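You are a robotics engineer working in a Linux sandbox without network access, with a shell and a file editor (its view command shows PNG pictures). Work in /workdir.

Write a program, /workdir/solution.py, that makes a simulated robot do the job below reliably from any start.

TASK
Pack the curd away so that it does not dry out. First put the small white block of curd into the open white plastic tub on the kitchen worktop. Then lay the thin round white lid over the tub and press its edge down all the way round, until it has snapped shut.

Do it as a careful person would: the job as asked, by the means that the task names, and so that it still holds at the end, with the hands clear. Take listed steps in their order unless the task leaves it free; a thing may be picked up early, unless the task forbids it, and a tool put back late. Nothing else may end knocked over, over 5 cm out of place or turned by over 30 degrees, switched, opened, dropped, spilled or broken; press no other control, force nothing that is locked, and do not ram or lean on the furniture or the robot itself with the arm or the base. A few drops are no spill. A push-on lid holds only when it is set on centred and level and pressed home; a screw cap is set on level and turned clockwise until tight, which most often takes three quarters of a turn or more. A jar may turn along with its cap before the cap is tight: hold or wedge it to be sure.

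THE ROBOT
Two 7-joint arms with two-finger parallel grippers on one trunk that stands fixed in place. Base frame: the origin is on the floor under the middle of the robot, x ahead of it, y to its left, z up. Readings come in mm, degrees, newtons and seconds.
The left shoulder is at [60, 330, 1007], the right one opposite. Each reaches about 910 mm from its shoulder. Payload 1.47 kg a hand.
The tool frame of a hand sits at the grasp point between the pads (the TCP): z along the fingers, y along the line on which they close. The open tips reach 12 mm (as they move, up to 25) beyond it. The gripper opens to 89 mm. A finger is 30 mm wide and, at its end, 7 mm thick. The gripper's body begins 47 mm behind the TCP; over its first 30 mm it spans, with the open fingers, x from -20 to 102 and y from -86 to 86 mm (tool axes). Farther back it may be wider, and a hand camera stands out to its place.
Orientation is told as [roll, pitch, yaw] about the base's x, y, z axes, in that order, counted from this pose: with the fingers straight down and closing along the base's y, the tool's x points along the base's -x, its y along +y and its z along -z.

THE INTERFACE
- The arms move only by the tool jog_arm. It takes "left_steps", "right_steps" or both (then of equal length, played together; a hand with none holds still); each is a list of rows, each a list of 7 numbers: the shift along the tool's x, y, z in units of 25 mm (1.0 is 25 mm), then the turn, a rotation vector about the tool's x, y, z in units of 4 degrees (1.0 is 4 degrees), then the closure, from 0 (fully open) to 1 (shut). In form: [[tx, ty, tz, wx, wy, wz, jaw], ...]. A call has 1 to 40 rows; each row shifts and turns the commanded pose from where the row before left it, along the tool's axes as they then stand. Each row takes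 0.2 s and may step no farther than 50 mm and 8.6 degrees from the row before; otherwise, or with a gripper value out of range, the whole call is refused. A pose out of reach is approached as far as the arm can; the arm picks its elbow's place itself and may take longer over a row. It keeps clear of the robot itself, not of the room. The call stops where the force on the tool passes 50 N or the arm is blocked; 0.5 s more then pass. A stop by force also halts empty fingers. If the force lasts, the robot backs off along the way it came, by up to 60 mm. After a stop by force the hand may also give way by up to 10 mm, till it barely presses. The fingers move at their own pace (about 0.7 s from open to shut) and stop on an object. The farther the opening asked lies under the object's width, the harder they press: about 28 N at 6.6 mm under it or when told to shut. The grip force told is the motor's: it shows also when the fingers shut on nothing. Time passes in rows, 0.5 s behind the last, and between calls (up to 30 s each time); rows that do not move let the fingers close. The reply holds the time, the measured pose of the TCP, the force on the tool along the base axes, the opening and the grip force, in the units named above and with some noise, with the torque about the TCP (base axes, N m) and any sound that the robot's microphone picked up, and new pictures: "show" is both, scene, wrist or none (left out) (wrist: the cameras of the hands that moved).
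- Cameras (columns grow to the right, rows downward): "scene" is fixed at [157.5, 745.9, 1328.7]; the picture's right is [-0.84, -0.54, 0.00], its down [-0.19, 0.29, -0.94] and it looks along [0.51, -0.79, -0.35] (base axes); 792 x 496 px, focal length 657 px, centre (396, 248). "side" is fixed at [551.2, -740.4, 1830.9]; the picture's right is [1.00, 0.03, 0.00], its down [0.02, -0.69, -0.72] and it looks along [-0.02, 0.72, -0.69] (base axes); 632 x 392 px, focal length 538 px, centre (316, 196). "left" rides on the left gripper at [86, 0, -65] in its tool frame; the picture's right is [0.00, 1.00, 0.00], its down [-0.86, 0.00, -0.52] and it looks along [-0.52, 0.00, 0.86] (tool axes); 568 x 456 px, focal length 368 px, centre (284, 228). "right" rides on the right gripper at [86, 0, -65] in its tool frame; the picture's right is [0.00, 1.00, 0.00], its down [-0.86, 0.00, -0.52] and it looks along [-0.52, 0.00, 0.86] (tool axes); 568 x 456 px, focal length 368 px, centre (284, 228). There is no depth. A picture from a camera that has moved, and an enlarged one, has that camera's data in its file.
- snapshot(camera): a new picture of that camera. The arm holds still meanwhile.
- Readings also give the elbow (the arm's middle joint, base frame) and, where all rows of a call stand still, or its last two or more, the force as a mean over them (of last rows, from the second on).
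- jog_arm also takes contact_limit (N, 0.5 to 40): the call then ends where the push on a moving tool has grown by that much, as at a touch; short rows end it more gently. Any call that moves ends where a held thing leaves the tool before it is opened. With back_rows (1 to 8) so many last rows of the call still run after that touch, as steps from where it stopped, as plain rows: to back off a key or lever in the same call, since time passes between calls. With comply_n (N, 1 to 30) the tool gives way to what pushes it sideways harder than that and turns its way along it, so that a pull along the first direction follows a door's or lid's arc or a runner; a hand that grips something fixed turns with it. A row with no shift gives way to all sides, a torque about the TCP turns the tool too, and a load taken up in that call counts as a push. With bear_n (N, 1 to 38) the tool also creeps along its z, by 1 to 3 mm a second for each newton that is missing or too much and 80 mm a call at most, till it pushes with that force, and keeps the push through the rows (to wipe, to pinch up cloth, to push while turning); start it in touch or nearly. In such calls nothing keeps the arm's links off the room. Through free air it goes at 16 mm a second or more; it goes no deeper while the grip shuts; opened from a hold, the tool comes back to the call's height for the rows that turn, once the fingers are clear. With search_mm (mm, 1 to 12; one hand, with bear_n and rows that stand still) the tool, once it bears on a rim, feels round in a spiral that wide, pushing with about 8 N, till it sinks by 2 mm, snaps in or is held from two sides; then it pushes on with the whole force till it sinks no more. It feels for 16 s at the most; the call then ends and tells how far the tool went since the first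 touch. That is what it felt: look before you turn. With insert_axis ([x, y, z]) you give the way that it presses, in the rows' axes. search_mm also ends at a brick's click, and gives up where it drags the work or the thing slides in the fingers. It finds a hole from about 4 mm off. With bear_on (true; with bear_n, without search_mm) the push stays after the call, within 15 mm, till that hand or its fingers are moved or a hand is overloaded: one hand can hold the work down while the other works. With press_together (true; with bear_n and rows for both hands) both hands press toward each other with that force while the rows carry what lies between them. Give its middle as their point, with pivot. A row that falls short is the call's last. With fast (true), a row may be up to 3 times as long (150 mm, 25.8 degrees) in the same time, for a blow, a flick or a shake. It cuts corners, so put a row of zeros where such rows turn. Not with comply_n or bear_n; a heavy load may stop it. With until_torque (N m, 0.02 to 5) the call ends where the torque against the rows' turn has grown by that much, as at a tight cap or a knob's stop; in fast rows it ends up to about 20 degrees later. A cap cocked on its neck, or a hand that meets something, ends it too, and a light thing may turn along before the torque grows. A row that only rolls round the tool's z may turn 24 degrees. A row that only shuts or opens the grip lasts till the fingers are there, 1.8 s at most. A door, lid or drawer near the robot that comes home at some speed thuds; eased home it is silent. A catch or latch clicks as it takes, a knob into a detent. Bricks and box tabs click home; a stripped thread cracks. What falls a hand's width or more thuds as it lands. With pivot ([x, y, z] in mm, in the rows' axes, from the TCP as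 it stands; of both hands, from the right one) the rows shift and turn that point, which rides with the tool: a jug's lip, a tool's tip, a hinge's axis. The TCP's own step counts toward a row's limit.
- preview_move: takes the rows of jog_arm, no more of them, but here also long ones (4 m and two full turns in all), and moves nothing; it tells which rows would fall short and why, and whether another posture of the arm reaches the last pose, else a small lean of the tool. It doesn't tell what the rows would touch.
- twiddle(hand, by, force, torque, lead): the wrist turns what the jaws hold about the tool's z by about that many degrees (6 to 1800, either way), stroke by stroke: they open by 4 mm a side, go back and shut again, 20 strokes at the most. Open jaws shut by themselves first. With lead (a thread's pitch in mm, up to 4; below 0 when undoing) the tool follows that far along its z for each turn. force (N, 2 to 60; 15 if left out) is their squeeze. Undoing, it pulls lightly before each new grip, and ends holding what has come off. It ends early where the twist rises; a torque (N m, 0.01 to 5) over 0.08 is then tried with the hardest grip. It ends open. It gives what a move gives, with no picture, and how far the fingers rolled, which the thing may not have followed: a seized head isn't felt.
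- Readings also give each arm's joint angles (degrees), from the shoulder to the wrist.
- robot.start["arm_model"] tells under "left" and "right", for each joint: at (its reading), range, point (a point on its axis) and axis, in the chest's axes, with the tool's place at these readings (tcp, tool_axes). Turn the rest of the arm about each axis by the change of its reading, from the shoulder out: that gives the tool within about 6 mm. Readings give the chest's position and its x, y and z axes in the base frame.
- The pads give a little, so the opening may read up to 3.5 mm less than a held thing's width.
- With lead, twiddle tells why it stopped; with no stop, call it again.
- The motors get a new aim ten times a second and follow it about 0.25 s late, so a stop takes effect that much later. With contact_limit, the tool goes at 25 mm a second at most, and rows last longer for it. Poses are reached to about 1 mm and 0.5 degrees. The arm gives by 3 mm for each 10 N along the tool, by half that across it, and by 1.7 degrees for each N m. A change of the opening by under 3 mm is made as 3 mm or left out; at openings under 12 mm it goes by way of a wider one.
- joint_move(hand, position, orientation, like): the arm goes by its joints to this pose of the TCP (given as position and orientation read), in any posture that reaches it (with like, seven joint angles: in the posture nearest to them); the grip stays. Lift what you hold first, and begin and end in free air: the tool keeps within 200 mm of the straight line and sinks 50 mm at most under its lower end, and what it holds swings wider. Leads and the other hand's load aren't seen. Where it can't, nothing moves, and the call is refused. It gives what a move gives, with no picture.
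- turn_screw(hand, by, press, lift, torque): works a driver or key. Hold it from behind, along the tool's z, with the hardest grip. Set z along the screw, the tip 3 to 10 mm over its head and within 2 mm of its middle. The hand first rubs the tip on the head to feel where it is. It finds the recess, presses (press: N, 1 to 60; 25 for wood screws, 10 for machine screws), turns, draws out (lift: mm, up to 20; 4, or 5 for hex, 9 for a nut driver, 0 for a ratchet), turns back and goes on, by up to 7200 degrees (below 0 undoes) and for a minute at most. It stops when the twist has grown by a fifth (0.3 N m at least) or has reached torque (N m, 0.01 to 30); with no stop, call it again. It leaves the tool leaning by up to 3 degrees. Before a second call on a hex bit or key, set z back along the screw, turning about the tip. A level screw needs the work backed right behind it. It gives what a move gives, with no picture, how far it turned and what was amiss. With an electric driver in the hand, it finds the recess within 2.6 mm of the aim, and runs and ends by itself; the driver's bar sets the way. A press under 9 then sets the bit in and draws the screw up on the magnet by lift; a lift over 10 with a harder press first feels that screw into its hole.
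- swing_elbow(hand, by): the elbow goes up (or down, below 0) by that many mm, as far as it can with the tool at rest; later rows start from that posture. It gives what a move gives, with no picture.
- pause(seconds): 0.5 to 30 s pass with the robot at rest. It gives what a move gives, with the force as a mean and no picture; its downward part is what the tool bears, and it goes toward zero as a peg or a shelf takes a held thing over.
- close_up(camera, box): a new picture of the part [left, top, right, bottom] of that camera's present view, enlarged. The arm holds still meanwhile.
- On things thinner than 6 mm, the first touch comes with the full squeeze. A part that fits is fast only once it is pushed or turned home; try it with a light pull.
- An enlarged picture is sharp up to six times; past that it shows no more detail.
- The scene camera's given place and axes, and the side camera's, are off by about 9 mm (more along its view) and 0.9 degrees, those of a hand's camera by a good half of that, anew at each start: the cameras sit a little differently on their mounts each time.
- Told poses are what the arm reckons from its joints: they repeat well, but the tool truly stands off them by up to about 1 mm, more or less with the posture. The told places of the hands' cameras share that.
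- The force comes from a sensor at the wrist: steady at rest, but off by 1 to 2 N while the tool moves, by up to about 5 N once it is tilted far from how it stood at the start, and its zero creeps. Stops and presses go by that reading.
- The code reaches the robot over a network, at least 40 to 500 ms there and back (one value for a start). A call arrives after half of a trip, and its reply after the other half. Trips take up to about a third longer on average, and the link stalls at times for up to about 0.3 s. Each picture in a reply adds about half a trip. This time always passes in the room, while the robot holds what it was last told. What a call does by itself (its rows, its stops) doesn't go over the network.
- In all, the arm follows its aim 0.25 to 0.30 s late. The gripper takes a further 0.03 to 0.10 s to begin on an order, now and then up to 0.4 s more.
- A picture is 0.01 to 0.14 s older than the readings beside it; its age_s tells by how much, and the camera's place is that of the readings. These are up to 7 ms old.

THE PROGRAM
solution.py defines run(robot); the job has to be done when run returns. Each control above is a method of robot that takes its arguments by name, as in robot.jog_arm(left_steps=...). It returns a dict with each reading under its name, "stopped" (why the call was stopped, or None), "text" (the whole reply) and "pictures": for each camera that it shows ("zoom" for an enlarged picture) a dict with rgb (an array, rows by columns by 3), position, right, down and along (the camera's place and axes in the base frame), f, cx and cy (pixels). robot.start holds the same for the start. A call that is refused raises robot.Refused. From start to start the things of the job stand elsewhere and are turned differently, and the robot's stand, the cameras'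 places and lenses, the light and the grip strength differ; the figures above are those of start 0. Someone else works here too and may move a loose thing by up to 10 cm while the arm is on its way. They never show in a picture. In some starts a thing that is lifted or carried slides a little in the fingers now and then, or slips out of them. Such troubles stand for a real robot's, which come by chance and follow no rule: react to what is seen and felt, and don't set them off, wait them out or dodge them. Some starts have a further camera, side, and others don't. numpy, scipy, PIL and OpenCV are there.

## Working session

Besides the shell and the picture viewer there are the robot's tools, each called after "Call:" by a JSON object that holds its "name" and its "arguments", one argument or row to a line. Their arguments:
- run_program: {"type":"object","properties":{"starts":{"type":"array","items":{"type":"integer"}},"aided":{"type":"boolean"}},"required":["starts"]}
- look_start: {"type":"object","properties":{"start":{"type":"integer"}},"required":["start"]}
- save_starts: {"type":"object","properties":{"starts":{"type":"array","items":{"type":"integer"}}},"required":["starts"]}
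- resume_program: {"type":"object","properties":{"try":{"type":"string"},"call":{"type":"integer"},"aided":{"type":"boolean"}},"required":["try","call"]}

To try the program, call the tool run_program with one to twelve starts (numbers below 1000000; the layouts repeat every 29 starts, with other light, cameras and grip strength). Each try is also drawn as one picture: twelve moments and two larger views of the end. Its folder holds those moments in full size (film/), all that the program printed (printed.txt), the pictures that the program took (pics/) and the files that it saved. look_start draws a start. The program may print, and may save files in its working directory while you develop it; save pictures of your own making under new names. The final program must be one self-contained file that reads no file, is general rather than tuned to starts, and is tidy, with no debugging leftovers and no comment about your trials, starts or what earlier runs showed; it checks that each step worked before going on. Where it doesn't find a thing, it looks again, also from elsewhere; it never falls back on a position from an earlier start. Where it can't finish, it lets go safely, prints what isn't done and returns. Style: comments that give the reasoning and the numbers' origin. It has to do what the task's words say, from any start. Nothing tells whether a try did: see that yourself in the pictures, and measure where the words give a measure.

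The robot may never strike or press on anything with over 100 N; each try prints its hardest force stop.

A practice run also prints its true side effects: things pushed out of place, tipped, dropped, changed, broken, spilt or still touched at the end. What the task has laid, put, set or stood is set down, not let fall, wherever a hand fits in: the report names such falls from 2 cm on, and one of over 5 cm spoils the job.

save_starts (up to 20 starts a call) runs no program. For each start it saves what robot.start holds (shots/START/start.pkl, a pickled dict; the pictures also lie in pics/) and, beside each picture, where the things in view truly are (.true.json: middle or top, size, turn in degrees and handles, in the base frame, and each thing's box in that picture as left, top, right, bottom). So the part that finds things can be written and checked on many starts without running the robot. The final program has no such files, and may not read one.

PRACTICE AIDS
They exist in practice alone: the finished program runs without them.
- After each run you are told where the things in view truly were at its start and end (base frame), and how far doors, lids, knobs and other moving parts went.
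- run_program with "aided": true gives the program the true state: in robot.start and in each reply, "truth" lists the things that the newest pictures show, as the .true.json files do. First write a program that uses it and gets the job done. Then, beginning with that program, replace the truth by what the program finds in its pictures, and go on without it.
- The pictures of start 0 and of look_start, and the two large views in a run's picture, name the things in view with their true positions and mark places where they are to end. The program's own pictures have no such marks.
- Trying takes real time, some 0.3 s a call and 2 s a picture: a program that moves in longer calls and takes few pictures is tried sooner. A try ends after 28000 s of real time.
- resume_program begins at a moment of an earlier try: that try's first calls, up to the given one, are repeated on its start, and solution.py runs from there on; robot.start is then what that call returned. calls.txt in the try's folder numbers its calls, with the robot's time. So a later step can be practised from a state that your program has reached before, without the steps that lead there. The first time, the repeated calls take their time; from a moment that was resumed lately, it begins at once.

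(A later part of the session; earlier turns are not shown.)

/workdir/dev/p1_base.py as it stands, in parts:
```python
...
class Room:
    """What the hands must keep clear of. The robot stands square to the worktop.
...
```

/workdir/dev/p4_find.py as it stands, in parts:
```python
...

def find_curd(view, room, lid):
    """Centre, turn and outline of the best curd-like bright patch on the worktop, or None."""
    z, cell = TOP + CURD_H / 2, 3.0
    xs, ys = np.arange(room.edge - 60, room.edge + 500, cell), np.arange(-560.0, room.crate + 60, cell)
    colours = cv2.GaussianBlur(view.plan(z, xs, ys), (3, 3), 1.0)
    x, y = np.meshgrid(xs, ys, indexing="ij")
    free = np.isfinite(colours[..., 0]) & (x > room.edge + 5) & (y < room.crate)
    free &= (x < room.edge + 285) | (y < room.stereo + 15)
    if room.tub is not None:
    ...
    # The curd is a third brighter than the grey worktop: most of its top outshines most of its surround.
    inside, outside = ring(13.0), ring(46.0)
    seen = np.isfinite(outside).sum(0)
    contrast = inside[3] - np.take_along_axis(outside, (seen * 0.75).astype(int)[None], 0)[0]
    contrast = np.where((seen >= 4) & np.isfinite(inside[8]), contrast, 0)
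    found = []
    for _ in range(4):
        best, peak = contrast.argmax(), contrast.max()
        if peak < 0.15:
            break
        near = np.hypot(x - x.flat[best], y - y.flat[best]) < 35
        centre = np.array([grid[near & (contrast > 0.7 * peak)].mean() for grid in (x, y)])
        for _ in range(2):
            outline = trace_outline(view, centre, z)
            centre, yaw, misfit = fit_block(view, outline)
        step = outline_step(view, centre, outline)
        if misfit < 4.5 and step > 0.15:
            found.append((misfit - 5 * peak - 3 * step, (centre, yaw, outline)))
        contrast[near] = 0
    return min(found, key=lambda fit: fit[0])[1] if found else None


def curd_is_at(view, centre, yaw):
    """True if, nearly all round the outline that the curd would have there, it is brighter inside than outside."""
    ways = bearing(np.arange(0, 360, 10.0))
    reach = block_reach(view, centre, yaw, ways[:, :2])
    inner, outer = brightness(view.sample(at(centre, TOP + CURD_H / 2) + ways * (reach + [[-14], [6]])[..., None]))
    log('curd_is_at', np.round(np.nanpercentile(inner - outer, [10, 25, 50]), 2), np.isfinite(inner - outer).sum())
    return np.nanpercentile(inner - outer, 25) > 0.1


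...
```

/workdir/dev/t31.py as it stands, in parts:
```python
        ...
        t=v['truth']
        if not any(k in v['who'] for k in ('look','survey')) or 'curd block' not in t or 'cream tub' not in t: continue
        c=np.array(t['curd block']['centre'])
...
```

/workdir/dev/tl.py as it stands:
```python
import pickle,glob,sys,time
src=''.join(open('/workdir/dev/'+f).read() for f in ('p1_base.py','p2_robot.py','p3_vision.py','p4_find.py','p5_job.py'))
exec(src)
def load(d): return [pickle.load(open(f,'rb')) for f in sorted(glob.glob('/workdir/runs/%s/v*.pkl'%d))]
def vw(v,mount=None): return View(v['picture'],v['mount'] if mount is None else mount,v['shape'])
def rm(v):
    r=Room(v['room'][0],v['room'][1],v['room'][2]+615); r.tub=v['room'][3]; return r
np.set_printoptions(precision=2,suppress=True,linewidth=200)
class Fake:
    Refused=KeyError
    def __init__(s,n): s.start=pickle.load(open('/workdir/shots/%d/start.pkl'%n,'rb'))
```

```bash
cd /workdir/dev; sed -n 1,380p p5_job.py
```

```text
# ---------------------------------------------------------------- the job

class Job(Hands):
    """The steps of the job, with what is known about the things."""

    def __init__(self, robot):
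        super().__init__(robot)
        self.lid = self.curd = None    # where they last lay on the worktop
        self.taken_at = {}             # the pose in which a hand took what it holds, and the lift from there
        self.astray = np.zeros(2)      # how far the robot has moved the tub from its place
        self.aside = np.zeros(2)       # how far it is meant to stand from there, to leave room for the hands
        self.doubted = {}              # where a close look last failed to show a thing
        self.unpressed = [-30, 0, 30, 210, 180, 150]    # the sides of the lid whose edge is still to be pressed

    # ---- finding things

    def survey(self):
        """Find the furniture and the things, and correct the cameras' mounts."""
        views = {}
        for hand in ("right", "left"):    # high over the worktop's front, the camera straight down
            position = np.array([590.0, 190.0 * SIDE[hand], 1130.0])
            self.transfer(hand, self.arms[hand].postures(position, downward(180, -CAMERA_TILT))[0])
            views[hand] = self.picture(hand)
        self.map_room(views)
        middle = np.array([self.room.edge + 150, 0.0])
        tub, lid = (max((find_ring(view, radius, z, middle, 450) for view in views.values()),
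                        key=lambda ring: ring.share) for radius, z in ((TUB_R, RIM), (LID_R, TOP + LID_H)))
        self.room.tub = tub.centre if tub.share > 0.33 else None    # first guesses: each gets a closer look
        self.lid = lid.centre if lid.share > 0.33 else None
        curd = find_curd(views["left"], self.room, self.lid)
        self.curd = None if curd is None else curd[0]
        self.calibrate("right", self.locate_lid, LID_R, TOP + LID_H)
        self.calibrate("left", self.locate_tub, TUB_R, RIM)
        self.map_room({hand: view.remounted(self.mount[hand]) for hand, view in views.items()})
        return True

    def map_room(self, views):
        edges = [find_edge(view, 545.0, 120.0, view.position[1] + np.arange(-200, 200, 4.0))
                 for view in views.values()]
        edges = [edge for edge in edges if edge is not None]
        if not edges:
            raise Failed("the worktop's edge is not to be seen")
        edge, tub = float(np.mean(edges)), self.room.tub
        crate = find_crate(views["left"], edge)
        self.room = Room(edge, crate, find_seam(views.values(), edge, crate))
        self.room.tub = tub

    def calibrate(self, hand, locate, radius, z):
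        """Fit the camera's mount to four views of one circle; again if the thing moved between them."""
        for _ in range(3):
            rings = [locate(hand)]
            centre = at(rings[0].centre, z)
            for swing, slant in ((-50, 8), (50, 8), (0, 22)):
                rings.append(find_ring(self.look(hand, centre, 280.0, swing, slant), radius, z, centre, 25))
            if min(ring.share for ring in rings) > 0.6:
                mount, misfit = fit_mount(rings)
                if misfit < 0.9:
                    self.mount[hand] = mount
                    return
        raise Failed(f"the {hand} camera's views do not agree")

    def locate(self, hand, what, last, z, find):
        """Look at a thing where it last was, else search the worktop; ends with the camera over it.

        `find(view)` gives the thing's place and a description of it, or None.
        """
        if not self.holds(OTHER[hand]):
            self.park(OTHER[hand])
        room = self.room
        ys = np.arange(room.end + 160, room.crate, 170.0)[::-SIDE[hand]]
        places = [((room.edge + x, y), 380.0 - (z - TOP) / 2) for x in (140, 260) for y in ys]
        if last is not None:
            places = [(last, 280.0), (last, 380.0)] + places
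        for place, height in places:
            try:
                for _ in range(3):
                    found = find(self.look(hand, at(place, z), height))
                    if found is None:
                        break
                    if distance(found[0], place) < 30 and height == 280.0:
                        return found[1]
                    place, height = found[0], 280.0
            except OutOfReach:
                continue
        raise Failed(f"the {what} is not to be found")

    def locate_tub(self, hand="left"):
        """The rim of the open tub."""
        def find(view):
            ring = find_ring(view, TUB_R, RIM, view.on_plane(view.centre, RIM), 260)
            if ring.share > 0.3 and is_covered(view, ring.centre):    # that is the lid, held up
                ring = find_ring(view, TUB_R, RIM, ring.centre, 260, beyond=40)
            return (ring.centre, ring) if ring.share > 0.55 and not is_covered(view, ring.centre) else None
        ring = self.locate(hand, "tub", self.room.tub, RIM, find)
        self.note_tub(ring.centre)
        return ring

    def note_tub(self, place):
        if self.knocked:    # otherwise someone else has moved it, and it may stay there
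            self.astray += place - self.room.tub
        self.room.tub, self.knocked = place, False

    def locate_lid(self, hand="right"):
        """The lid on the worktop."""
        def find(view):
            ring = find_ring(view, LID_R, TOP + LID_H, view.on_plane(view.centre, TOP), 260)
            return (ring.centre, ring) if ring.share > 0.55 else None
        ring = self.locate(hand, "lid", self.lid, TOP + LID_H, find)
        self.lid = ring.centre
        return ring

    def locate_curd(self, hand):
        """Notes the curd's place and gives its turn and outline."""
        def find(view):
            found = find_curd(view, self.room, self.lid)
            return None if found is None else (found[0], found)
        self.curd, yaw, outline = self.locate(hand, "curd", self.curd, TOP + CURD_H / 2, find)
        return yaw, outline

    def confirm(self, what, place, seen):
        """Fail if a close look does not show a thing, unless the look from above has found it there once more."""
        if not seen and (what not in self.doubted or distance(self.doubted[what], place) > 5):
            self.doubted[what] = place
            raise Failed(f"the {what} is no longer where it was")

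    def lid_on_tub(self):
        """The lid's middle if it lies on the tub, else None. The tub is then found by its foot, from aslant."""
        self.park("right")
        place = self.room.tub
        for _ in range(3):
            lid = find_ring(self.look("left", at(place, RIM)), LID_R, LID_SEATED, place, 130)
            log('on tub', lid.centre - self.room.tub, lid.share, lid.scale, is_covered(lid.view, lid.centre))
            if lid.share < 0.5 or not is_covered(lid.view, lid.centre):
                return None
            if distance(lid.centre, place) < 15:
                break
            place = lid.centre
        for around in (0, -55, 45):    # the white foot does not show against the worktop's white front
            view = self.look("left", at(lid.centre, RIM - 40), 300.0, slant=36, around=around)
            foot = find_ring(view, TUB_FOOT_R, TOP, lid.centre, 60)
            log('foot', foot.centre, foot.share, 'lid', lid.centre)
            if foot.share > 0.22:
                break
        self.note_tub(foot.centre if foot.share > 0.22 else lid.centre)
        return lid.centre

    # ---- the curd

    def space(self, place):
        """How much room the curd would have round it at this place on the worktop."""
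        gap = self.room.clearance(np.array([[*place[:2], TOP + CURD_H / 2, CURD_R]]), worktop=False)
        gap = min(gap, place[0] - self.room.edge - 25)
        return gap if self.lid is None else min(gap, distance(place, self.lid) - LID_R - CURD_R)

    def plan_grasp(self, hand, yaw):
        """Opening, posture before the grasp, grasp pose and the two legs of the lift; None if no grasp fits.

        Best is an upright hand square to the curd's faces with room all round; in a corner the
        hand may lean, stand a little askew or off the middle, and open less.
        """
        options = [(0.5 * abs(lean) + abs(sideways) + 0.4 * abs(askew) + 1.5 * abs(aside) - spare,
                    yaw + 90 * quarter + askew, lean, sideways, aside, CURD_W + 0.45 * abs(askew) + 2 * spare)
                   for lean, sideways, quarter, askew, aside, spare in itertools.product(
                       range(-48, 49, 8), (0, -10, 10), range(4), range(-36, 37, 12), (0, -10, 10), (14, 9))]
        out = max(30 * bearing(np.arange(0, 360, 30.0)), key=lambda shift: self.space(self.curd + shift[:2]))
        best, shut = None, hand_balls(44)
        for cost, heading, lean, sideways, aside, opening in sorted(options):
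            if best is not None and cost - 15 > best[0]:
                break
            axes, opening = downward(heading, lean, sideways), min(opening, OPEN)
            grasp = (at(self.curd, TOP + CURD_H / 2) + aside * bearing(heading)
                     - axes[:, 2] * (tip_reach(46) + CURD_H / 2 - OVERLAP))
            balls = placed(shut, grasp, axes)
            short = max(TOP + 4 - (balls[:, 2] - balls[:, 3]).min(), 0) / -axes[2, 2]    # to stay off the worktop
            grasp -= short * axes[:, 2]
            shape = hand_balls(opening)
            gap = self.room.clearance(placed(shape, grasp, axes), worktop=False)
            if short > 6 or gap < 3 or best is not None and cost - min(gap, 15) > best[0]:
                continue
            before = self.posture(hand, grasp - 70 * axes[:, 2], axes, 4.0, shape)
            gap = -1 if before is None else self.sweep(hand, before, [grasp], shape, worktop=False)
            start = None if gap < 3 else self.arms[hand].solve(grasp, axes, before)
            if start is None:
                continue
            shape = np.vstack([shut, self.holding_curd(grasp, axes)])
            for free, back in itertools.product((0, 1), (0, 50)):    # out of a corner first, if need be, then up
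                lift = [grasp + free * out + 15 * UP, grasp + free * out + [-back, 0, CARRY - TOP]]
                least = min(gap, self.sweep(hand, start, lift, shape, worktop=False))
                # Well in from the worktop's edge, a curd that slips does not fall to the floor.
                risk = 0.1 * max(self.room.edge + 70 - lift[1][0], 0)
                total = cost - min(least, 15) + free + back / 50 + risk + self.strain(hand, start)
                if least > 3 and (best is None or total < best[0]):
                    best = total, opening, before, grasp, axes, lift
        return None if best is None else best[1:]

    def holding_curd(self, position, axes):
        """The curd as balls in the frame of a tool that has this pose."""
        centre = axes.T @ (at(self.curd, TOP + CURD_H / 2) - position)
        across = np.cross(axes.T @ UP, [0, 1, 0])
        return np.array([[*(centre + a * across + [0, b, 0]), CURD_H / 2] for a in (-8, 8) for b in (-8, 8)])

    def strain(self, hand, joints):
        """A cost for postures near a joint's end or at full stretch, where the arm would swing its elbow about."""
        arm = self.arms[hand]
        spare = min((joints - arm.low).min(), (arm.high - joints).min())
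        return 0.5 * max(20 - spare, 0) + 0.3 * max(45 - joints[3], 0)

    def choose_grasp(self, yaw):
        """The hand and its plan: the left, or the right where only that one fits. None if neither does."""
        plans = ((hand, self.plan_grasp(hand, yaw)) for hand in SIDE)
        return next((pair for pair in plans if pair[1] is not None), None)

    def slide_tub(self, by):
        """Draw the open tub along with the shut left fingers against the inside of its wall."""
        heading = np.degrees(np.arctan2(by[1], by[0]))
        spot = at(self.room.tub, RIM - 25) + 30 * bearing(heading)
        pull = at(by, 0) + 23 * bearing(heading)    # a finger's flat meets the wall 53 mm from the axis
        joints, axes = self.upright("left", spot, 0.0, heading + np.array([90, 270, 45, 135, 225, 315]),
                                    [55 * UP, 0 * UP, pull, pull + 55 * UP])
        self.park("right")
        self.grip("left", 0.0)
        self.transfer("left", joints)
        self.knocked = True
        if not self.line("left", spot - fingertip(axes, 0.0), axes, step=4.0, contact_limit=2.0):
            self.shift("left", pull, step=4.0, contact_limit=5.0)
            self.shift("left", -10 * bearing(heading))
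        self.shift("left", 60 * UP)

    def move_tub(self, places, fits):
        """Slide the open tub to the first of these places that it can get to and where `fits()`. False if there is none."""
        room, tub = self.room, self.room.tub
        things = [(place, r) for place, r in ((self.curd, CURD_R), (self.lid, LID_R)) if place is not None]

        def space(place):
            return min(room.clearance(np.array([[*place, RIM - 30, TUB_R]]), tub=False, worktop=False),
                       place[0] - room.edge - 45, *(distance(place, p) - r - TUB_FOOT_R for p, r in things))

        places = [place for place in places if min(map(space, np.linspace(tub, place, 10))) > min(space(tub) - 2, 8)]
        for place in places[:40]:
            room.tub = place - 5 * (place - tub) / max(distance(place, tub), 5)    # it may fall a little short
            good = fits()
            room.tub = tub
            if good:
                self.slide_tub(place - tub)
                return True
        return False

    def make_way(self, yaw):
        """Slide the tub aside, by as little as lets a hand reach the curd behind it."""
        rounds = [self.room.tub + length * bearing(np.arange(0, 360, 20.0))[:, :2] for length in (45, 90, 135)]
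        places = [place for ring in rounds for place in sorted(ring, key=lambda p: -distance(p, self.curd))[:8]]
        if not self.move_tub(places, lambda: self.choose_grasp(yaw) is not None):
            raise Failed("the curd lies where no hand fits")

    def squeeze_curd(self, hand, width):
        """Grip a curd of this width with about 2.5 N.

        It weighs 1.3 N and is held from 1.5 N on. It dents from 7 N on, which the jaws reach when
        they bounce on a grip of 4 N, or step on while in touch: so each try starts from clear of it.
        """
        asked = width - 8    # 3 mm for the outline's lumps, then 2 mm for each newton
        while asked > CURD_W - 14:    # a curd taken askew turns square to the fingers and gets narrower
            self.grip(hand, width + 8)
            self.grip(hand, asked)
            force = self.squeeze(hand)
            log('squeeze', width, asked, force)
            if force > 1.6:
                return
            asked -= 1.5 * (2.2 - force)
        raise Failed("the fingers closed on nothing")

    def take_curd(self, hand, plan, yaw, outline):
        opening, before, grasp, axes, lift = plan
        self.park(OTHER[hand])
        self.grip(hand, opening)
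        self.transfer(hand, before)
        self.move(hand, grasp - 48 * axes[:, 2], axes)
        self.confirm("curd", self.curd, curd_is_at(self.picture(hand), self.curd, yaw))    # from just above it
        if self.line(hand, grasp, axes, step=3.0, contact_limit=3.0):
            raise Failed("the fingers met something beside the curd")
        self.squeeze_curd(hand, np.ptp(outline @ axes[:2, 1]))
        self.load[hand], self.taken_at[hand] = self.holding_curd(*self.pose(hand)), (grasp, axes, lift)
        self.move(hand, lift[0], step=5.0)
        self.move(hand, lift[1], step=15.0)

    def plan_drop(self, hand):
        """Posture over the tub and pose inside it, for the least fall with the curd about level."""
        now = self.pose(hand)[1]
        held_yaw = np.degrees(np.arctan2(-now[0, 1], now[1, 1]))
        held_lean = np.degrees(np.arcsin(now[:, 2] @ bearing(held_yaw)))
        curd = self.load[hand]
        shape = np.vstack([hand_balls(self.width(hand) + 9), curd])
        options = []
        for lean, aside in itertools.product(range(-32, 33, 4), (-16, -8, 0, 8, 16)):
            axes = downward(0, lean)
            balls = placed(curd, 0, axes)
            position = at([aside, 0] - balls[:, :2].mean(0), RIM + 60)
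            while wall_gap(placed(shape, position - UP, axes)) > 2 and position[2] > TOP + 40:
                position -= UP
            fall = position[2] + (balls[:, 2] - balls[:, 3]).min() - TUB_FLOOR
            for change in range(-180, 180, 20):
                cost = fall + 0.3 * abs(lean - held_lean) + 0.02 * abs(change) + 0.05 * abs(aside)
                options.append((cost, fall, held_yaw + change, lean, position))
        best = None
        for cost, fall, yaw, lean, position in sorted(options, key=lambda option: option[0]):
            if best is not None and cost > best[0] or fall > 75:
                continue
            axes, inside = downward(yaw, lean), at(self.room.tub, 0) + turn(UP * yaw) @ position
            over = self.posture(hand, inside + (CARRY - TUB_FLOOR - fall) * UP, axes, 8.0, shape)
            if over is not None and self.sweep(hand, over, [inside], shape, tub=False) > 6:
                cost += self.strain(hand, over)
                if best is None or cost < best[0]:
                    best = cost, over, inside, axes
        if best is None:
            raise Failed("the tub stands where the hand does not fit")
        return best[1:]

    def lower_curd(self, hand):
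        self.check_held(hand)
        over, inside, axes = self.plan_drop(hand)
        above = self.arms[hand].forward(over)[0]
        if self.sweep(hand, self.joints(hand), [above, inside], axes=axes, tub=False) > 6:
            self.move(hand, above, axes, step=15.0)    # slowly: a curd that slips should not be flung at the tub
        else:
            self.transfer(hand, over)
        self.check_held(hand)
        height = above[2]
        # Look for the rim once with the curd just above it, and again before letting go.
        for z, step in ((height - 22, 10.0), (inside[2] + 35, 5.0)):
            if self.line(hand, at(inside, z), axes, step, contact_limit=3.0):
                raise Failed("the curd met something or slipped on its way into the tub")
            ring = find_ring(self.picture(hand), TUB_R, RIM, self.room.tub, 20)
            log('rim', ring.centre - self.room.tub, ring.share, ring.scale)
            self.confirm("tub", self.room.tub, ring.share > 0.25 and distance(ring.centre, self.room.tub) < 10)
        self.line(hand, inside, axes, step=4.0, contact_limit=3.0)
        # The hand is too wide to reach the floor: opened step by step, it lets the curd slide down the pads.
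        width = self.width(hand)
        for wider in (2.6, 5.8, 9.0):
            self.grip(hand, width + wider)
        self.load[hand] = NOTHING
        self.move(hand, at(inside, height), step=15.0)

    def pack_curd(self):
        """One try at the first step. True once the curd is seen in the tub."""
        hand = next((hand for hand in SIDE if self.holds(hand)), None)
        ring = self.locate_tub(hand or "left")
        log('relief', floor_relief(ring.view, ring.centre), is_covered(ring.view, ring.centre), self.astray)
        if hand is not None:
            self.lower_curd(hand)
        elif self.taken_at and floor_relief(ring.view, ring.centre) > 0.02:
            self.curd = None
            return True
        else:
            yaw, outline = self.locate_curd("left")
            choice = self.choose_grasp(yaw)
            if choice is None:
                self.make_way(yaw)
            else:
                self.take_curd(*choice, yaw, outline)
                self.lower_curd(choice[0])
        return False

    # ---- the lid

    def upright(self, hand, spot, width, yaws, way, tilt=np.eye(3), twist=0.0):
        """Posture and axes that put the fingertips on `spot`, with the most room along `way` (shifts from there).

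        The first `yaws` are preferred. Narrow fingers lean a little, so that they touch with one known
        edge; open ones may stand flat.
        """
        best = None
        shape = np.vstack([placed(hand_balls(width), 0, turn(UP * angle)) for angle in {-twist, 0.0, twist}])
        leans = (0,) * (width == OPEN) + (8, -8, 16, -16, 24, -24, 32, -32, 40, -40)
        for lean, (rank, yaw) in itertools.product(leans, enumerate(yaws)):
            if best is not None and 0.5 * (abs(lean) + rank) - 20 > best[0]:
                continue
            axes = tilt @ downward(yaw, lean)
            position = spot - fingertip(axes, width)
            joints = self.posture(hand, position + way[0], axes, 4.0, shape)
            if joints is None:
```

```bash
cd /workdir/dev; sed -n 381,760p p5_job.py
```

```text
                continue
            gap = self.sweep(hand, joints, [position + shift for shift in way[1:]], shape, worktop=False,
                             tub=spot[2] < RIM - 30)
            cost = 0.5 * (abs(lean) + rank) - min(gap, 20) + self.strain(hand, joints)
            if gap > 3 and (best is None or cost < best[0]):
                best = cost, joints, axes
        if best is None:
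            raise OutOfReach(f"the {hand} hand does not fit at {np.round(spot[:2])}")
        return best[1:]

    def draw_lid_to_edge(self):
        """Slide the lid under two fingertips until about 40 mm of it stand over the worktop's edge.

        True if it lies upside down, as it may after a fall: its plate is then felt 6 mm lower.
        """
        room, upturned = self.room, None
        for _ in range(6):
            view = self.locate_lid("right").view
            edge = find_edge(view, room.edge, 25.0, self.lid[1] + np.r_[-150:-80:2.0, 80:150:2.0])
            edge = room.edge if edge is None or abs(edge - room.edge) > 8 else edge
            there = 12 < self.lid[0] - edge < 40 and distance(self.lid, room.tub) > LID_R + TUB_R + 20
            if there and upturned is not None:
                return upturned
            # Aimed 26 mm inside the edge, since the fingers slip a little on the lid; clear of the tub.
            goal = np.array([edge + 26, self.lid[1]])
            while distance(goal, room.tub) < LID_R + TUB_R + 35:
                goal[1] -= 5
            least = min(distance(self.lid, room.tub) - 2, LID_R + TUB_R + 5)
            for swerve in (0, 15, 30, 45, 60, 75, 90):
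                pull = turn(UP * swerve) @ at(goal - self.lid, 0)
                if min(distance(self.lid + part * pull[:2], room.tub) for part in np.linspace(0, 1, 12)) > least:
                    break
            spot = np.array([max(self.lid[0], edge + 26), self.lid[1], TOP + LID_H])    # press only over the worktop
            joints, axes = self.upright("right", spot, 40.0, range(0, 360, 30), [50 * UP, 0 * UP, pull, pull + 50 * UP])
            self.grip("right", 40.0)
            self.transfer("right", joints)
            touch = spot - fingertip(axes, 40.0)
            met, position = self.touch_down("right", touch, axes), self.pose("right")[0]
            log('lid felt', met, position[2] - touch[2])
            upturned = None
            if met and position[2] < touch[2] + 4:    # else the fingers are not on the lid
                upturned = bool(position[2] < touch[2] - 3)
                if not there:
                    self.rub("right", position + pull, axes, 5.0, step=5.0)
            self.shift("right", 55 * UP)
        raise Failed("the lid does not come to the worktop's edge")

    def plan_pinch(self, upturned):
        """Posture before the pinch, its pose and the way up from there; the hand is rolled over for an upturned lid."""
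        arm, best = self.arms["right"], None
        shape, carrying = hand_balls(35.0), np.vstack([hand_balls(LID_H), lid_balls(PINCHED)])
        for heading in sorted(range(-40, 41, 5), key=abs):
            axes = level(heading) @ turn(UP * 180 * upturned)
            pinch = at(self.lid, TOP + LID_H / 2) - axes @ PINCHED
            joints = self.posture("right", pinch - 50 * axes[:, 2], axes, 5.0, shape)
            if joints is None:
                continue
            below = shape[shape[:, :3] @ axes[2] < 0]    # the lower finger passes under the lid, before the edge
            gap = min(self.sweep("right", joints, [pinch], shape, worktop=False),
                      self.room.clearance(placed(below, pinch, axes)))
            start = arm.solve(pinch + 22 * UP, axes, joints) if gap > 3 else None
            if start is None:
                continue
            # It comes in over the worktop before it rises, so that it lands there if it slips.
            for (low, high), right in itertools.product(((50, 120), (50, 85), (25, 50), (0, 0)), (0, 50)):
                cost = 0.2 * abs(heading) - min(gap, 15) + self.strain("right", joints) - 0.1 * high + 0.02 * right
                if best is not None and cost > best[0]:
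                    continue
                lift = [pinch + shift for shift in ([0, 0, 22], [low, -right / 2, 22], [high, -right, CARRY - TOP])]
                top = arm.solve(lift[-1], axes, start) if self.sweep("right", start, lift[1:], carrying) > 5 else None
                if top is not None and (not upturned or min(self.gap("right", q, carrying) for q in arm.roll(top)) > 20):
                    best = cost, joints, pinch, axes, lift
        if best is None:
            raise Failed("the lid lies where no pinch fits")
        return best[1:]

    def pinch_lid(self, upturned):
        """Take the overhanging part between level fingers, lift it and turn it right side up."""
        joints, pinch, axes, lift = self.plan_pinch(upturned)
        self.grip("right", 35.0)
        self.transfer("right", joints)
        if self.line("right", pinch, axes, step=5.0, contact_limit=5.0):
            raise Failed("the fingers met something before the lid")
        self.move("right", pinch, axes, within=1.2)
        self.grip("right", 0.0)
        if not 5 < self.width("right") < 14:
            raise Failed("the lid is not between the fingers")
        self.load["right"], self.taken_at["right"] = lid_balls(PINCHED), (pinch, axes, lift)
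        for position, step in zip(lift, (6.0, 15.0, 15.0)):
            self.move("right", position, axes, step)
        if upturned:
            arm = self.arms["right"]
            for joints in arm.roll(self.joints("right"))[6::6]:
                self.move("right", lift[-1], arm.forward(joints)[1])
            self.taken_at["right"] = pinch, self.pose("right")[1], lift

    def watch_lid(self):
        """The held lid's middle in the tool frame, from the left camera, which also checks that the tub stayed."""
        self.check_held("right")
        position, axes = self.pose("right")
        view = self.picture("left")
        middle = position + axes @ PINCHED - 3 * UP    # it sags
        lid = find_ring(view, LID_R, middle[2] + LID_H / 2, middle, 50)
        tub = find_ring(view, TUB_R, RIM, self.room.tub, 120, beyond=25)
        log('watch', lid.centre - middle[:2], lid.share, lid.scale, 'tub', tub.centre - self.room.tub, tub.share)
        if lid.share < 0.5:
            raise Failed("the lid is not to be seen in the fingers")
        # A tub that was moved would show its rim beside the lid, and the more of it the farther off it is.
        off = distance(tub.centre, lid.centre)
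        self.confirm("tub", self.room.tub, off < 20 or tub.share < 0.38 + off / 500)
        return axes.T @ (at(lid.centre, middle[2] + 3) - position)

    def lay_lid(self):
        """Hook the lid's far edge over the rim, let go and draw the fingers out."""
        hand = "right"
        heading = self.plan_laying(self.joints(hand))
        axes, ahead = level(heading), bearing(heading)
        beyond = at(self.room.tub, 0) + OVERSHOOT * ahead
        self.move(hand, at(beyond, CARRY + LID_H / 2) - axes @ PINCHED, axes, step=15.0)
        held = self.watch_lid()
        axes = level(heading, DIP)
        laid = at(beyond - axes @ held, LAID)
        self.move(hand, laid + 12 * UP, axes, step=6.0, within=1.5)
        self.move(hand, laid, axes, step=3.0, within=1.5)
        self.watch_lid()
        # Drawn back against the rim, the far skirt centres the light tub under the lid.
        self.knocked = True
        self.move(hand, laid - (OVERSHOOT + 3) * ahead, axes, step=2.0)
        self.grip(hand, 15.0)
        self.load[hand] = NOTHING
        if held[2] < PINCHED[2] - 3:    # it has slid deeper, so a thicker part of the lower finger is over the rim
            self.shift(hand, 3.5 * UP)
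        self.shift(hand, -40 * ahead, step=10.0)
        self.shift(hand, -25 * ahead + 30 * UP)

    def plan_laying(self, start):
        """The heading from which the level hand, coming from this posture, best reaches the tub."""
        arm, shape = self.arms["right"], np.vstack([hand_balls(LID_H), lid_balls(PINCHED)])
        best, now = None, arm.forward(start)[1]
        for heading in range(-40, 61, 10):
            axes = level(heading)
            over = at(self.room.tub, CARRY + LID_H / 2) + OVERSHOOT * axes[:, 2] - axes @ PINCHED
            way = [over, at(over, LAID), at(over, LAID) - 70 * axes[:, 2]]
            gap = self.sweep("right", start, way, shape, axes, tub=False)
            joints = arm.solve(over, axes, start) if gap > 5 else None
            if joints is not None:
                cost = 0.1 * np.linalg.norm(turn_between(now, axes)) - min(gap, 25) + self.strain("right", joints)
                if best is None or cost < best[0]:
                    best = cost, heading
        if best is None:
            raise OutOfReach("the tub stands where the lid cannot be brought")
        return best[1]

    def lid_fits(self):
        """True if the tub stands where the lid can be laid, felt all over and twisted."""
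        room = self.room
        top = at(room.tub, LID_SEATED)
        try:
            start = self.arms["right"].postures(np.array([room.edge - 50, -150, CARRY]), level(0))[0]
            heading = self.plan_laying(start)
            self.upright("left", top, OPEN, heading + SEESAW, [70 * UP, -8 * UP], twist=TWIST + 4)
            for spot in top + 48 * bearing(np.arange(0, 360, 90.0)):
                self.upright("left", spot, 20.0, self.azimuth("left", spot) + ANY_WAY, [70 * UP, -8 * UP])
        except OutOfReach:
            return False
        return True

    def place_tub(self):
        """Slide the open tub back to its place, or as near to it as leaves room for the lid. True if it was moved."""
        if distance(self.astray, self.aside) < ASTRAY and self.lid_fits():
            return False
        home = self.room.tub - self.astray
        shifts = [length * bearing(angle)[:2] for length in (20, 35, 60, 90) for angle in (180, 150, 210, 120, 240, 90, 270)]
        places = [home + shift for shift in [0] + shifts if distance(home + shift, self.room.tub) > 12]
        moved = self.move_tub(places, self.lid_fits)
        if moved:
            self.locate_tub()
            self.aside = self.astray * (np.linalg.norm(self.astray) > 12)
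        return moved

    @contextlib.contextmanager
    def on_lid(self, offset, width, yaws=None, tilt=np.eye(3), twist=0.0, pull=np.zeros(3)):
        """Stand the left fingertips on the lid, `offset` from the tub's axis, and give its height there.

        Room is kept for the hand to `twist` and `pull` while it is down; afterward it is lifted.
        """
        hand, room = "left", self.room
        spot = at(room.tub, LID_SEATED) + offset
        if yaws is None:
            yaws = self.azimuth(hand, spot) + ANY_WAY
        joints, axes = self.upright(hand, spot, width, yaws, [70 * UP, -8 * UP, pull], tilt, twist)
        self.grip(hand, width)
        self.transfer(hand, joints)
        if self.snapped:    # each press shifts the light tub by a millimetre or so
            lid = find_ring(self.picture(hand), LID_R, LID_SEATED, room.tub, 20)
            log('hover', lid.centre - room.tub, lid.share, lid.scale, 'true', np.array(TRUTH['cream tub cap']['centre'][:2]) - room.tub if TRUTH else '')
            seen = lid.share > 0.4 and distance(lid.centre, room.tub) < 8
            self.confirm("lid", room.tub, seen)
            if seen:
                spot += at(lid.centre - room.tub, 0)
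                self.note_tub(lid.centre)
        if not self.touch_down(hand, spot - fingertip(axes, width), axes):
            raise Failed("the fingers did not meet the lid")
        self.knocked = True
        log('touch', offset[:2], self.pose(hand)[0][2] + fingertip(axes, width)[2])
        yield self.pose(hand)[0][2] + fingertip(axes, width)[2]
        self.shift(hand, 45 * UP)

    def lid_height(self, offset):
        with self.on_lid(offset, 20.0) as height:
            return height

    def seat_lid(self, lid):
        """One try at making the lid's skirt drop all round the rim. True if it has.

        The skirt has under 1 mm of play and binds at some turns. Until it drops, it hangs outside
        the rim on one side and lies on it, 5 mm higher, on the other. With a fingertip on either side,
        the lid is drawn toward the middle and twisted to and fro, so lightly that the tub stays behind.
        """
        off = at(lid - self.room.tub, 0)
        if np.linalg.norm(off) < 4:    # too little for the camera to tell the side: feel for it
            if self.lid_height(np.zeros(3)) < LID_SEATED + 2:
                return True
            ways = bearing(np.arange(0, 360, 90.0))
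            off = -np.array([self.lid_height(48 * way) for way in ways]) @ ways
            off /= np.linalg.norm(off) + 1e-6
        low, length = np.degrees(np.arctan2(off[1], off[0])), np.linalg.norm(off)
        tilt = turn(2.5 * bearing(low + 90))    # keeps the low side of the skirt 3 mm under the rim
        with self.on_lid(off / 2, OPEN, low + SEESAW, tilt, TWIST, -off):
            axis, (position, axes) = at(self.room.tub, 0), self.pose("left")
            for pull, angle in ((0.0, 0.0), (1.0, TWIST), (3.0, -TWIST), (4.0, 0.0)):
                spin = turn(UP * angle)
                goal = axis + spin @ (position - axis) - (length + pull) * bearing(low)
                self.rub("left", goal, spin @ axes, 1.4, step=0.7)
        return False

    def draw_tub(self, by):
        """Slide the covered tub under both open fingertips; at 5 N, the lid takes it along."""
        with self.on_lid(np.zeros(3), OPEN, pull=at(by, 0)):
            position, axes = self.pose("left")
            self.rub("left", position + at(by, 0), axes, 5.0, step=3.0)

    def press(self, offset, side, force):
        """Press straight down with both open fingertips, `offset` from the middle; gives the lid's height before it.

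        `side` is counted from the arm's line of reach; where the hand does not fit, it is taken a little farther round.
        """
        room = self.room
        for yaw in self.azimuth("left", room.tub) + side + np.array([0, 12, -12, 24, -24, 36, -36]):
            way = bearing(yaw)
            reach = min(offset, max(room.tub[0] - room.edge - 15, 0) / max(-way[0], 1e-6))    # stay over the worktop
            with contextlib.suppress(OutOfReach), self.on_lid(reach * way, OPEN, (yaw, yaw + 180)) as height:
                met = self.shift("left", -24 * UP, step=1.0, contact_limit=force)
                if not met and self.state["left_contact_force"][2] < force / 2:
                    raise Failed("the lid gave way under the fingers")
                return height
        raise Failed("the hand does not fit over the lid's edge")

    def press_shut(self):
        """Press across the lid, then two points of its edge at a time, all the way round."""
        for force in (26.0, 34.0):    # it snaps at about 20 N; a push on one side alone would only rock it
            if not self.snapped:
                self.press(0.0, 0.0, force)
        if not self.snapped:
            raise Failed("the lid does not snap")
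        # Fingers 89 mm apart and 40 mm from the middle stand on the lid's edge, over the tub's
        # rim, while their joint push stays within the tub's foot and cannot tip it.
        while self.unpressed:
            if self.press(40.0, self.unpressed[0], 26.0) > LID_SEATED + 2.5:
                raise Failed("the lid's edge stood up")
            self.unpressed.pop(0)
        self.aside *= 20 / max(np.linalg.norm(self.aside), 20)    # the room for the hands is no longer needed

    def close_tub(self):
        """One try at the second step, from whatever state the lid is in. True once it is shut."""
        if self.holds("right"):
            self.draw_lid_aside()
            self.locate_tub()
            if self.pose("right")[1][2, 1] > 0.9 and self.lid_fits():    # the lid is right side up
                self.lay_lid()
            else:
                self.put_back("right")
            return False
        lid = self.lid_on_tub()
        log('astray', self.astray, self.aside)
        if lid is None:
            self.locate_tub()
            if not self.place_tub():
                upturned = self.draw_lid_to_edge()
                self.locate_tub()
                self.pinch_lid(upturned)
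                self.lay_lid()
        elif distance(self.astray, self.aside) > ASTRAY and distance(lid, self.room.tub) < 15:
            self.draw_tub(self.aside - self.astray)
        elif not self.unpressed:
            return distance(lid, self.room.tub) < 5
        elif self.snapped or self.seat_lid(lid):
            self.press_shut()
        return False

    def draw_lid_aside(self):
        """Take the held lid out of the camera's view of the tub, toward where it was picked up."""
        position, axes = self.pose("right")
        way = at(self.lid - (position + axes @ PINCHED)[:2], 0) + [60, 0, 0]
        self.move("right", position + way * min(1, 170 / np.linalg.norm(way)), step=15.0)

    # ---- the whole

    def until_done(self, step, tries):
        """Repeat a step, each time from a fresh look, until it says that it is done."""
        trouble = "it did not come right"
        for _ in range(tries):
            try:
                if step():
                    return
            except (Failed, self.robot.Refused) as failed:
                trouble = str(failed)
                print(f"Trying again: {trouble}.")
                log('FAILED', trouble)
                for hand in SIDE:
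                    self.back_off(hand)
        raise Failed(trouble)

    def put_back(self, hand):
        """Set what a hand still holds down where it was taken."""
        position, axes, lift = self.taken_at[hand]
        if self.pose(hand)[0][2] > RIM:
            over = self.posture(hand, lift[-1], axes, 3.0)
            if over is None:
                raise Failed("there is no way back to where it lay")
            self.transfer(hand, over)
        for goal in [*lift[-2::-1], position]:
            if self.line(hand, goal, axes, step=3.0, contact_limit=3.0):
                break
        self.grip(hand, self.width(hand) + 20)
        self.load[hand] = NOTHING
        self.shift(hand, -70 * axes[:, 2])

    def stand_clear(self):
        for hand in SIDE:
            try:
                if self.holds(hand):
                    self.put_back(hand)
                self.park(hand)
            except (Failed, self.robot.Refused) as failed:
                print(f"The {hand} hand stays where it is: {failed}.")


def run(robot):
    job = Job(robot)
    steps = [("find the things", job.survey, 3),
             ("put the curd into the tub", job.pack_curd, 12),
             ("lay the lid on and press it shut", job.close_tub, 18)]
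    try:
        while steps:
            job.until_done(*steps[0][1:])
            steps.pop(0)
        print("The curd is in the tub; the lid has snapped shut and is pressed down all the way round.")
    except (Failed, robot.Refused) as failed:
        print(f"Not done: {'; '.join(name for name, _, _ in steps)}. The last trouble: {failed}.")
    job.stand_clear()
```

```bash
cd /workdir/dev; cat t32.py t33.py t35.py; ls ../runs/065_*1024*/ | head -80
```

```text
from tl import *
log=lambda *a:None
old=find_curd
THR=0.12
C=pickle.load(open('C.pkl','rb'))
res=[]
import warnings; warnings.simplefilter('ignore')
for o in C[int(sys.argv[1])::int(sys.argv[2])]:
    v=pickle.load(open(o['f'],'rb')); view=vw(v,o['mount'])
    r=Room(o['room'][0],o['room'][1],o['room'][2]+615); r.tub=o['tub']
    pts=o['c']+30*bearing(np.arange(0,360,30.)); vis=np.isfinite(view.sample(pts[None])[0,:,0]).mean()
    xs=np.arange(o['c'][0]-30,o['c'][0]+31,3.); ys=np.arange(o['c'][1]-30,o['c'][1]+31,3.)
    hid=silhouette(view,850,xs,ys,[(r.tub,TUB_FOOT_R,TOP),(r.tub,TUB_R,RIM)]).mean()
    ALL=[]
    t=time.time(); a=None; t1=time.time(); b=find_curd(view,r,o['lid']); t2=time.time()
    e=lambda f: None if f is None else distance(f[0],o['c'])
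    res.append(dict(f=o['f'],vis=vis,hid=hid,a=e(a),b=e(b),all=[(s,f[2],e(f),f[4],f[5]) for s,f in ALL],t=(t1-t,t2-t1),off=distance(view.on_plane(view.centre,850),o['c'])))
pickle.dump(res,open('R%s.pkl'%sys.argv[1],'wb'))
import pickle,numpy as np
R=pickle.load(open('R0.pkl','rb'))+pickle.load(open('R1.pkl','rb'))
for name,sel in (('full',lambda r:r['vis']==1 and r['hid']<0.02),('part',lambda r:r['vis']>0.4 and r['hid']<0.5 and not(r['vis']==1 and r['hid']<0.02)),('hidden',lambda r:not(r['vis']>0.4 and r['hid']<0.5)),('close',lambda r:r['off']<30 and r['hid']<0.02)):
    S=[r for r in R if sel(r)]
    for k in 'b':
        e=np.array([np.nan if r[k] is None else r[k] for r in S])
        print(name,k,len(S),'none',np.isnan(e).sum(),'false',(e>25).sum(),'err50/95/max',np.round(np.nanpercentile(e[e<=25],[50,95,100]),1) if (e<=25).any() else '')
print(np.mean([r['t'] for r in R],0))
for r in R:
    if (r['vis']==1 and r['hid']<0.02 and (r['b'] is None or r['b']>12)) or (r['b'] or 0)>25: print(r['f'][14:],round(r['vis'],2),round(r['hid'],2),r['a'] and round(r['a']),r['b'] and round(r['b']),np.round(r['all'],2).tolist())
from tl import *
ims=[]
for a in sys.argv[1:]:
    r,n=a.split(':'); r=sorted(glob.glob('/workdir/runs/*'+r))[-1]
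    v=pickle.load(open('%s/v%03d.pkl'%(r,int(n)),'rb'))
    im=v['picture']['rgb'].copy(); cv2.putText(im,a,(5,20),0,.6,(255,255,0),2); ims.append(im)
k=3 if len(ims)>4 else 2
while len(ims)%k and len(ims)>k: ims.append(ims[0]*0)
im=np.vstack([np.hstack(ims[i:i+k]) for i in range(0,len(ims),k)])
if im.shape[1]>1400: im=cv2.resize(im,None,fx=.8,fy=.8,interpolation=cv2.INTER_AREA)
cv2.imwrite('/tmp/a.png',im[...,::-1])
calls.txt
film
film.png
log.txt
pics
printed.txt
solution.py
v002.pkl
v004.pkl
v007.pkl
v009.pkl
v011.pkl
v013.pkl
v016.pkl
v018.pkl
v020.pkl
v022.pkl
v024.pkl
v026.pkl
v031.pkl
v035.pkl
v037.pkl
v039.pkl
v043.pkl
v059.pkl
v061.pkl
v063.pkl
v065.pkl
v067.pkl
v069.pkl
v071.pkl
v073.pkl
v075.pkl
v077.pkl
v080.pkl
v082.pkl
v084.pkl
v086.pkl
v088.pkl
v090.pkl
v092.pkl
v094.pkl
v096.pkl
v098.pkl
v100.pkl
v102.pkl
v104.pkl
v106.pkl
v108.pkl
v110.pkl
v113.pkl
v115.pkl
v117.pkl
v119.pkl
v121.pkl
v123.pkl
v125.pkl
v127.pkl
v129.pkl
v131.pkl
v133.pkl
v135.pkl
v137.pkl
v139.pkl
v141.pkl
v143.pkl
v146.pkl
v148.pkl
v150.pkl
v152.pkl
v154.pkl
v156.pkl
v158.pkl
v160.pkl
v162.pkl
v164.pkl
v166.pkl
v168.pkl
v170.pkl
v172.pkl
```

```bash
cd /workdir/dev; cat tl.py; cat > t40.py <<'E'
from tl import *
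import warnings; warnings.simplefilter('ignore')
import inspect
src=open('p4_find.py').read()
src=src[src.index('def find_curd'):src.index('def curd_is_at')]
src=src.replace("        if misfit < 4.5","        print('   cand',centre.round(),round(float(peak),2),round(misfit,2),round(float(step),2))\n        if misfit < 4.5").replace("peak < 0.15","peak < 0.05")
exec(src)
r0=sorted(glob.glob('/workdir/runs/*'+sys.argv[1]))[-1]
for n in sys.argv[2:]:
    v=pickle.load(open('%s/v%03d.pkl'%(r0,int(n)),'rb')); view=vw(v,v['mount'])
    r=Room(v['room'][0],v['room'][1],v['room'][2]+615); r.tub=v['room'][3]
    print(n,v['who'],v['truth']['curd block']['centre'],v['truth']['curd block']['tilt'],view.position.round())
    f=find_curd(view,r,v['lid']); print(None if f is None else f[:2])
E
python3 t40.py 065_start1024 61 63 65 67; python3 t35.py 065_start1024:61 065_start1024:63
```

```text
import pickle,glob,sys,time
src=''.join(open('/workdir/dev/'+f).read() for f in ('p1_base.py','p2_robot.py','p3_vision.py','p4_find.py','p5_job.py'))
exec(src)
def load(d): return [pickle.load(open(f,'rb')) for f in sorted(glob.glob('/workdir/runs/%s/v*.pkl'%d))]
def vw(v,mount=None): return View(v['picture'],v['mount'] if mount is None else mount,v['shape'])
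def rm(v):
    r=Room(v['room'][0],v['room'][1],v['room'][2]+615); r.tub=v['room'][3]; return r
np.set_printoptions(precision=2,suppress=True,linewidth=200)
class Fake:
    Refused=KeyError
    def __init__(s,n): s.start=pickle.load(open('/workdir/shots/%d/start.pkl'%n,'rb'))
61 locate>look>picture [661.0, 9.0, 850.0] 0 [ 711.   -5. 1129.]
   cand [663.   8.] 0.15 1.5 0.31
   cand [733. 103.] 0.13 6.83 0.03
   cand [751. 172.] 0.12 5.04 0.0
   cand [562. -11.] 0.08 4.6 0.02
(array([663.3 ,   8.21]), 72.0)
63 locate>look>picture [661.0, 9.0, 850.0] 0 [ 664.   11. 1130.]
   cand [662.   8.] 0.14 1.63 0.38
   cand [711. 109.] 0.12 6.03 0.03
   cand [549.  -9.] 0.07 5.22 0.03
(array([662.34,   8.41]), 75.0)
65 locate>look>picture [661.0, 9.0, 850.0] 0 [ 710.   -5. 1229.]
   cand [664.   8.] 0.17 1.34 0.36
   cand [997.  79.] 0.17 7.49 0.01
   cand [716. 118.] 0.12 3.92 0.04
   cand [756. 222.] 0.08 5.14 0.05
(array([663.55,   7.97]), 72.0)
67 locate>look>picture [661.0, 9.0, 850.0] 0 [ 665.   11. 1130.]
   cand [714. 111.] 0.12 6.08 0.04
   cand [663.   8.] 0.12 1.64 0.38
   cand [551. -12.] 0.07 5.66 0.02
(array([662.66,   8.35]), 72.0)
```

View /tmp/a.png

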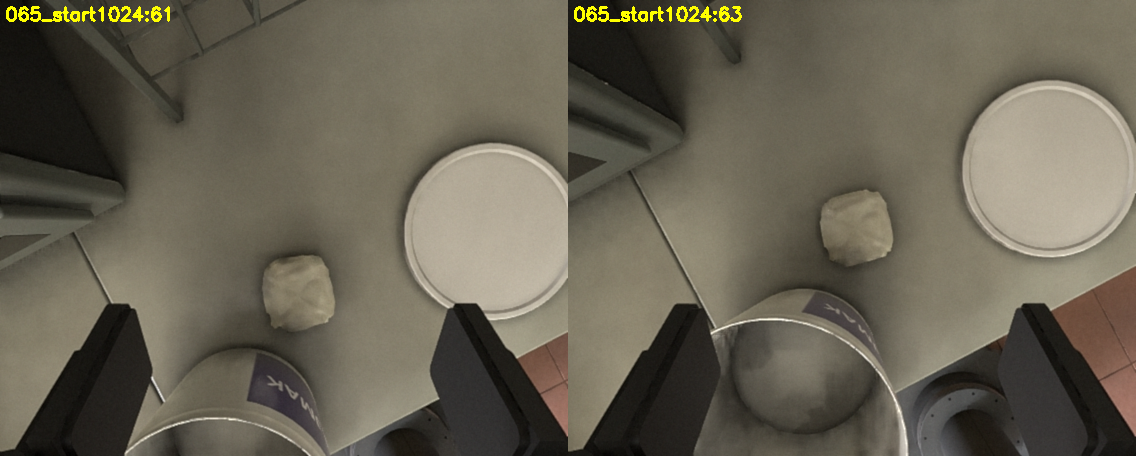

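```bash
cd /workdir/dev; cat t31.py | head -40; python3 -c "
import pickle;C=pickle.load(open('C.pkl','rb'));print(len(C),C[0],C[-1])"; nproc
```

```text
# collect all stored views with truth
from tl import *
import os
out=[]
for d in sorted(glob.glob('/workdir/runs/0*_start*')):
    fs=sorted(glob.glob(d+'/v*.pkl'))
    if not fs: continue
    vs=[]
    for f in fs[:60]:
        try: vs.append((f,pickle.load(open(f,'rb'))))
        except Exception as e: pass
    vs=[(f,v) for f,v in vs if isinstance(v,dict) and 'room' in v and v.get('truth')]
    if not vs or vs[-1][1]['room'][0]==500: continue
    last=vs[-1][1]; mounts={v['hand']:v['mount'] for f,v in vs}
    t0=None
    for f,v in vs:
        t=v['truth']
        if not any(k in v['who'] for k in ('look','survey')) or 'curd block' not in t or 'cream tub' not in t: continue
        c=np.array(t['curd block']['centre'])
        if c[2]>852: continue
        out.append(dict(f=f,room=last['room'],mount=mounts[v['hand']],c=c,yaw=t['curd block']['yaw'],tub=np.array(t['cream tub']['centre'][:2]),lid=np.array(t['cream tub cap']['centre'][:2]) if 'cream tub cap' in t else None))
print(len(out),len({o['f'].split('/')[3] for o in out}),len({int(o['f'].split('/')[3].split('start')[1])%29 for o in out}))
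pickle.dump(out,open('C.pkl','wb'))
662 {'f': '/workdir/runs/014_start20/v002.pkl', 'room': (575.75, 494.0, -412.0, array([820.07975009, 144.16499852])), 'mount': array([0., 0., 0., 0., 0., 0.]), 'c': array([707., 321., 850.]), 'yaw': 149.0, 'tub': array([821., 145.]), 'lid': array([ 680., -100.])} {'f': '/workdir/runs/056_start3/v034.pkl', 'room': (574.75, 380.0, -415.5, array([652.48195311, 118.93494697])), 'mount': array([-2.49238487,  1.17218552,  0.01078104, -0.04015749, -0.12998748,
       -0.02210563]), 'c': array([619., 267., 850.]), 'yaw': 180.0, 'tub': array([648., 125.]), 'lid': array([ 680., -100.])}
2
```

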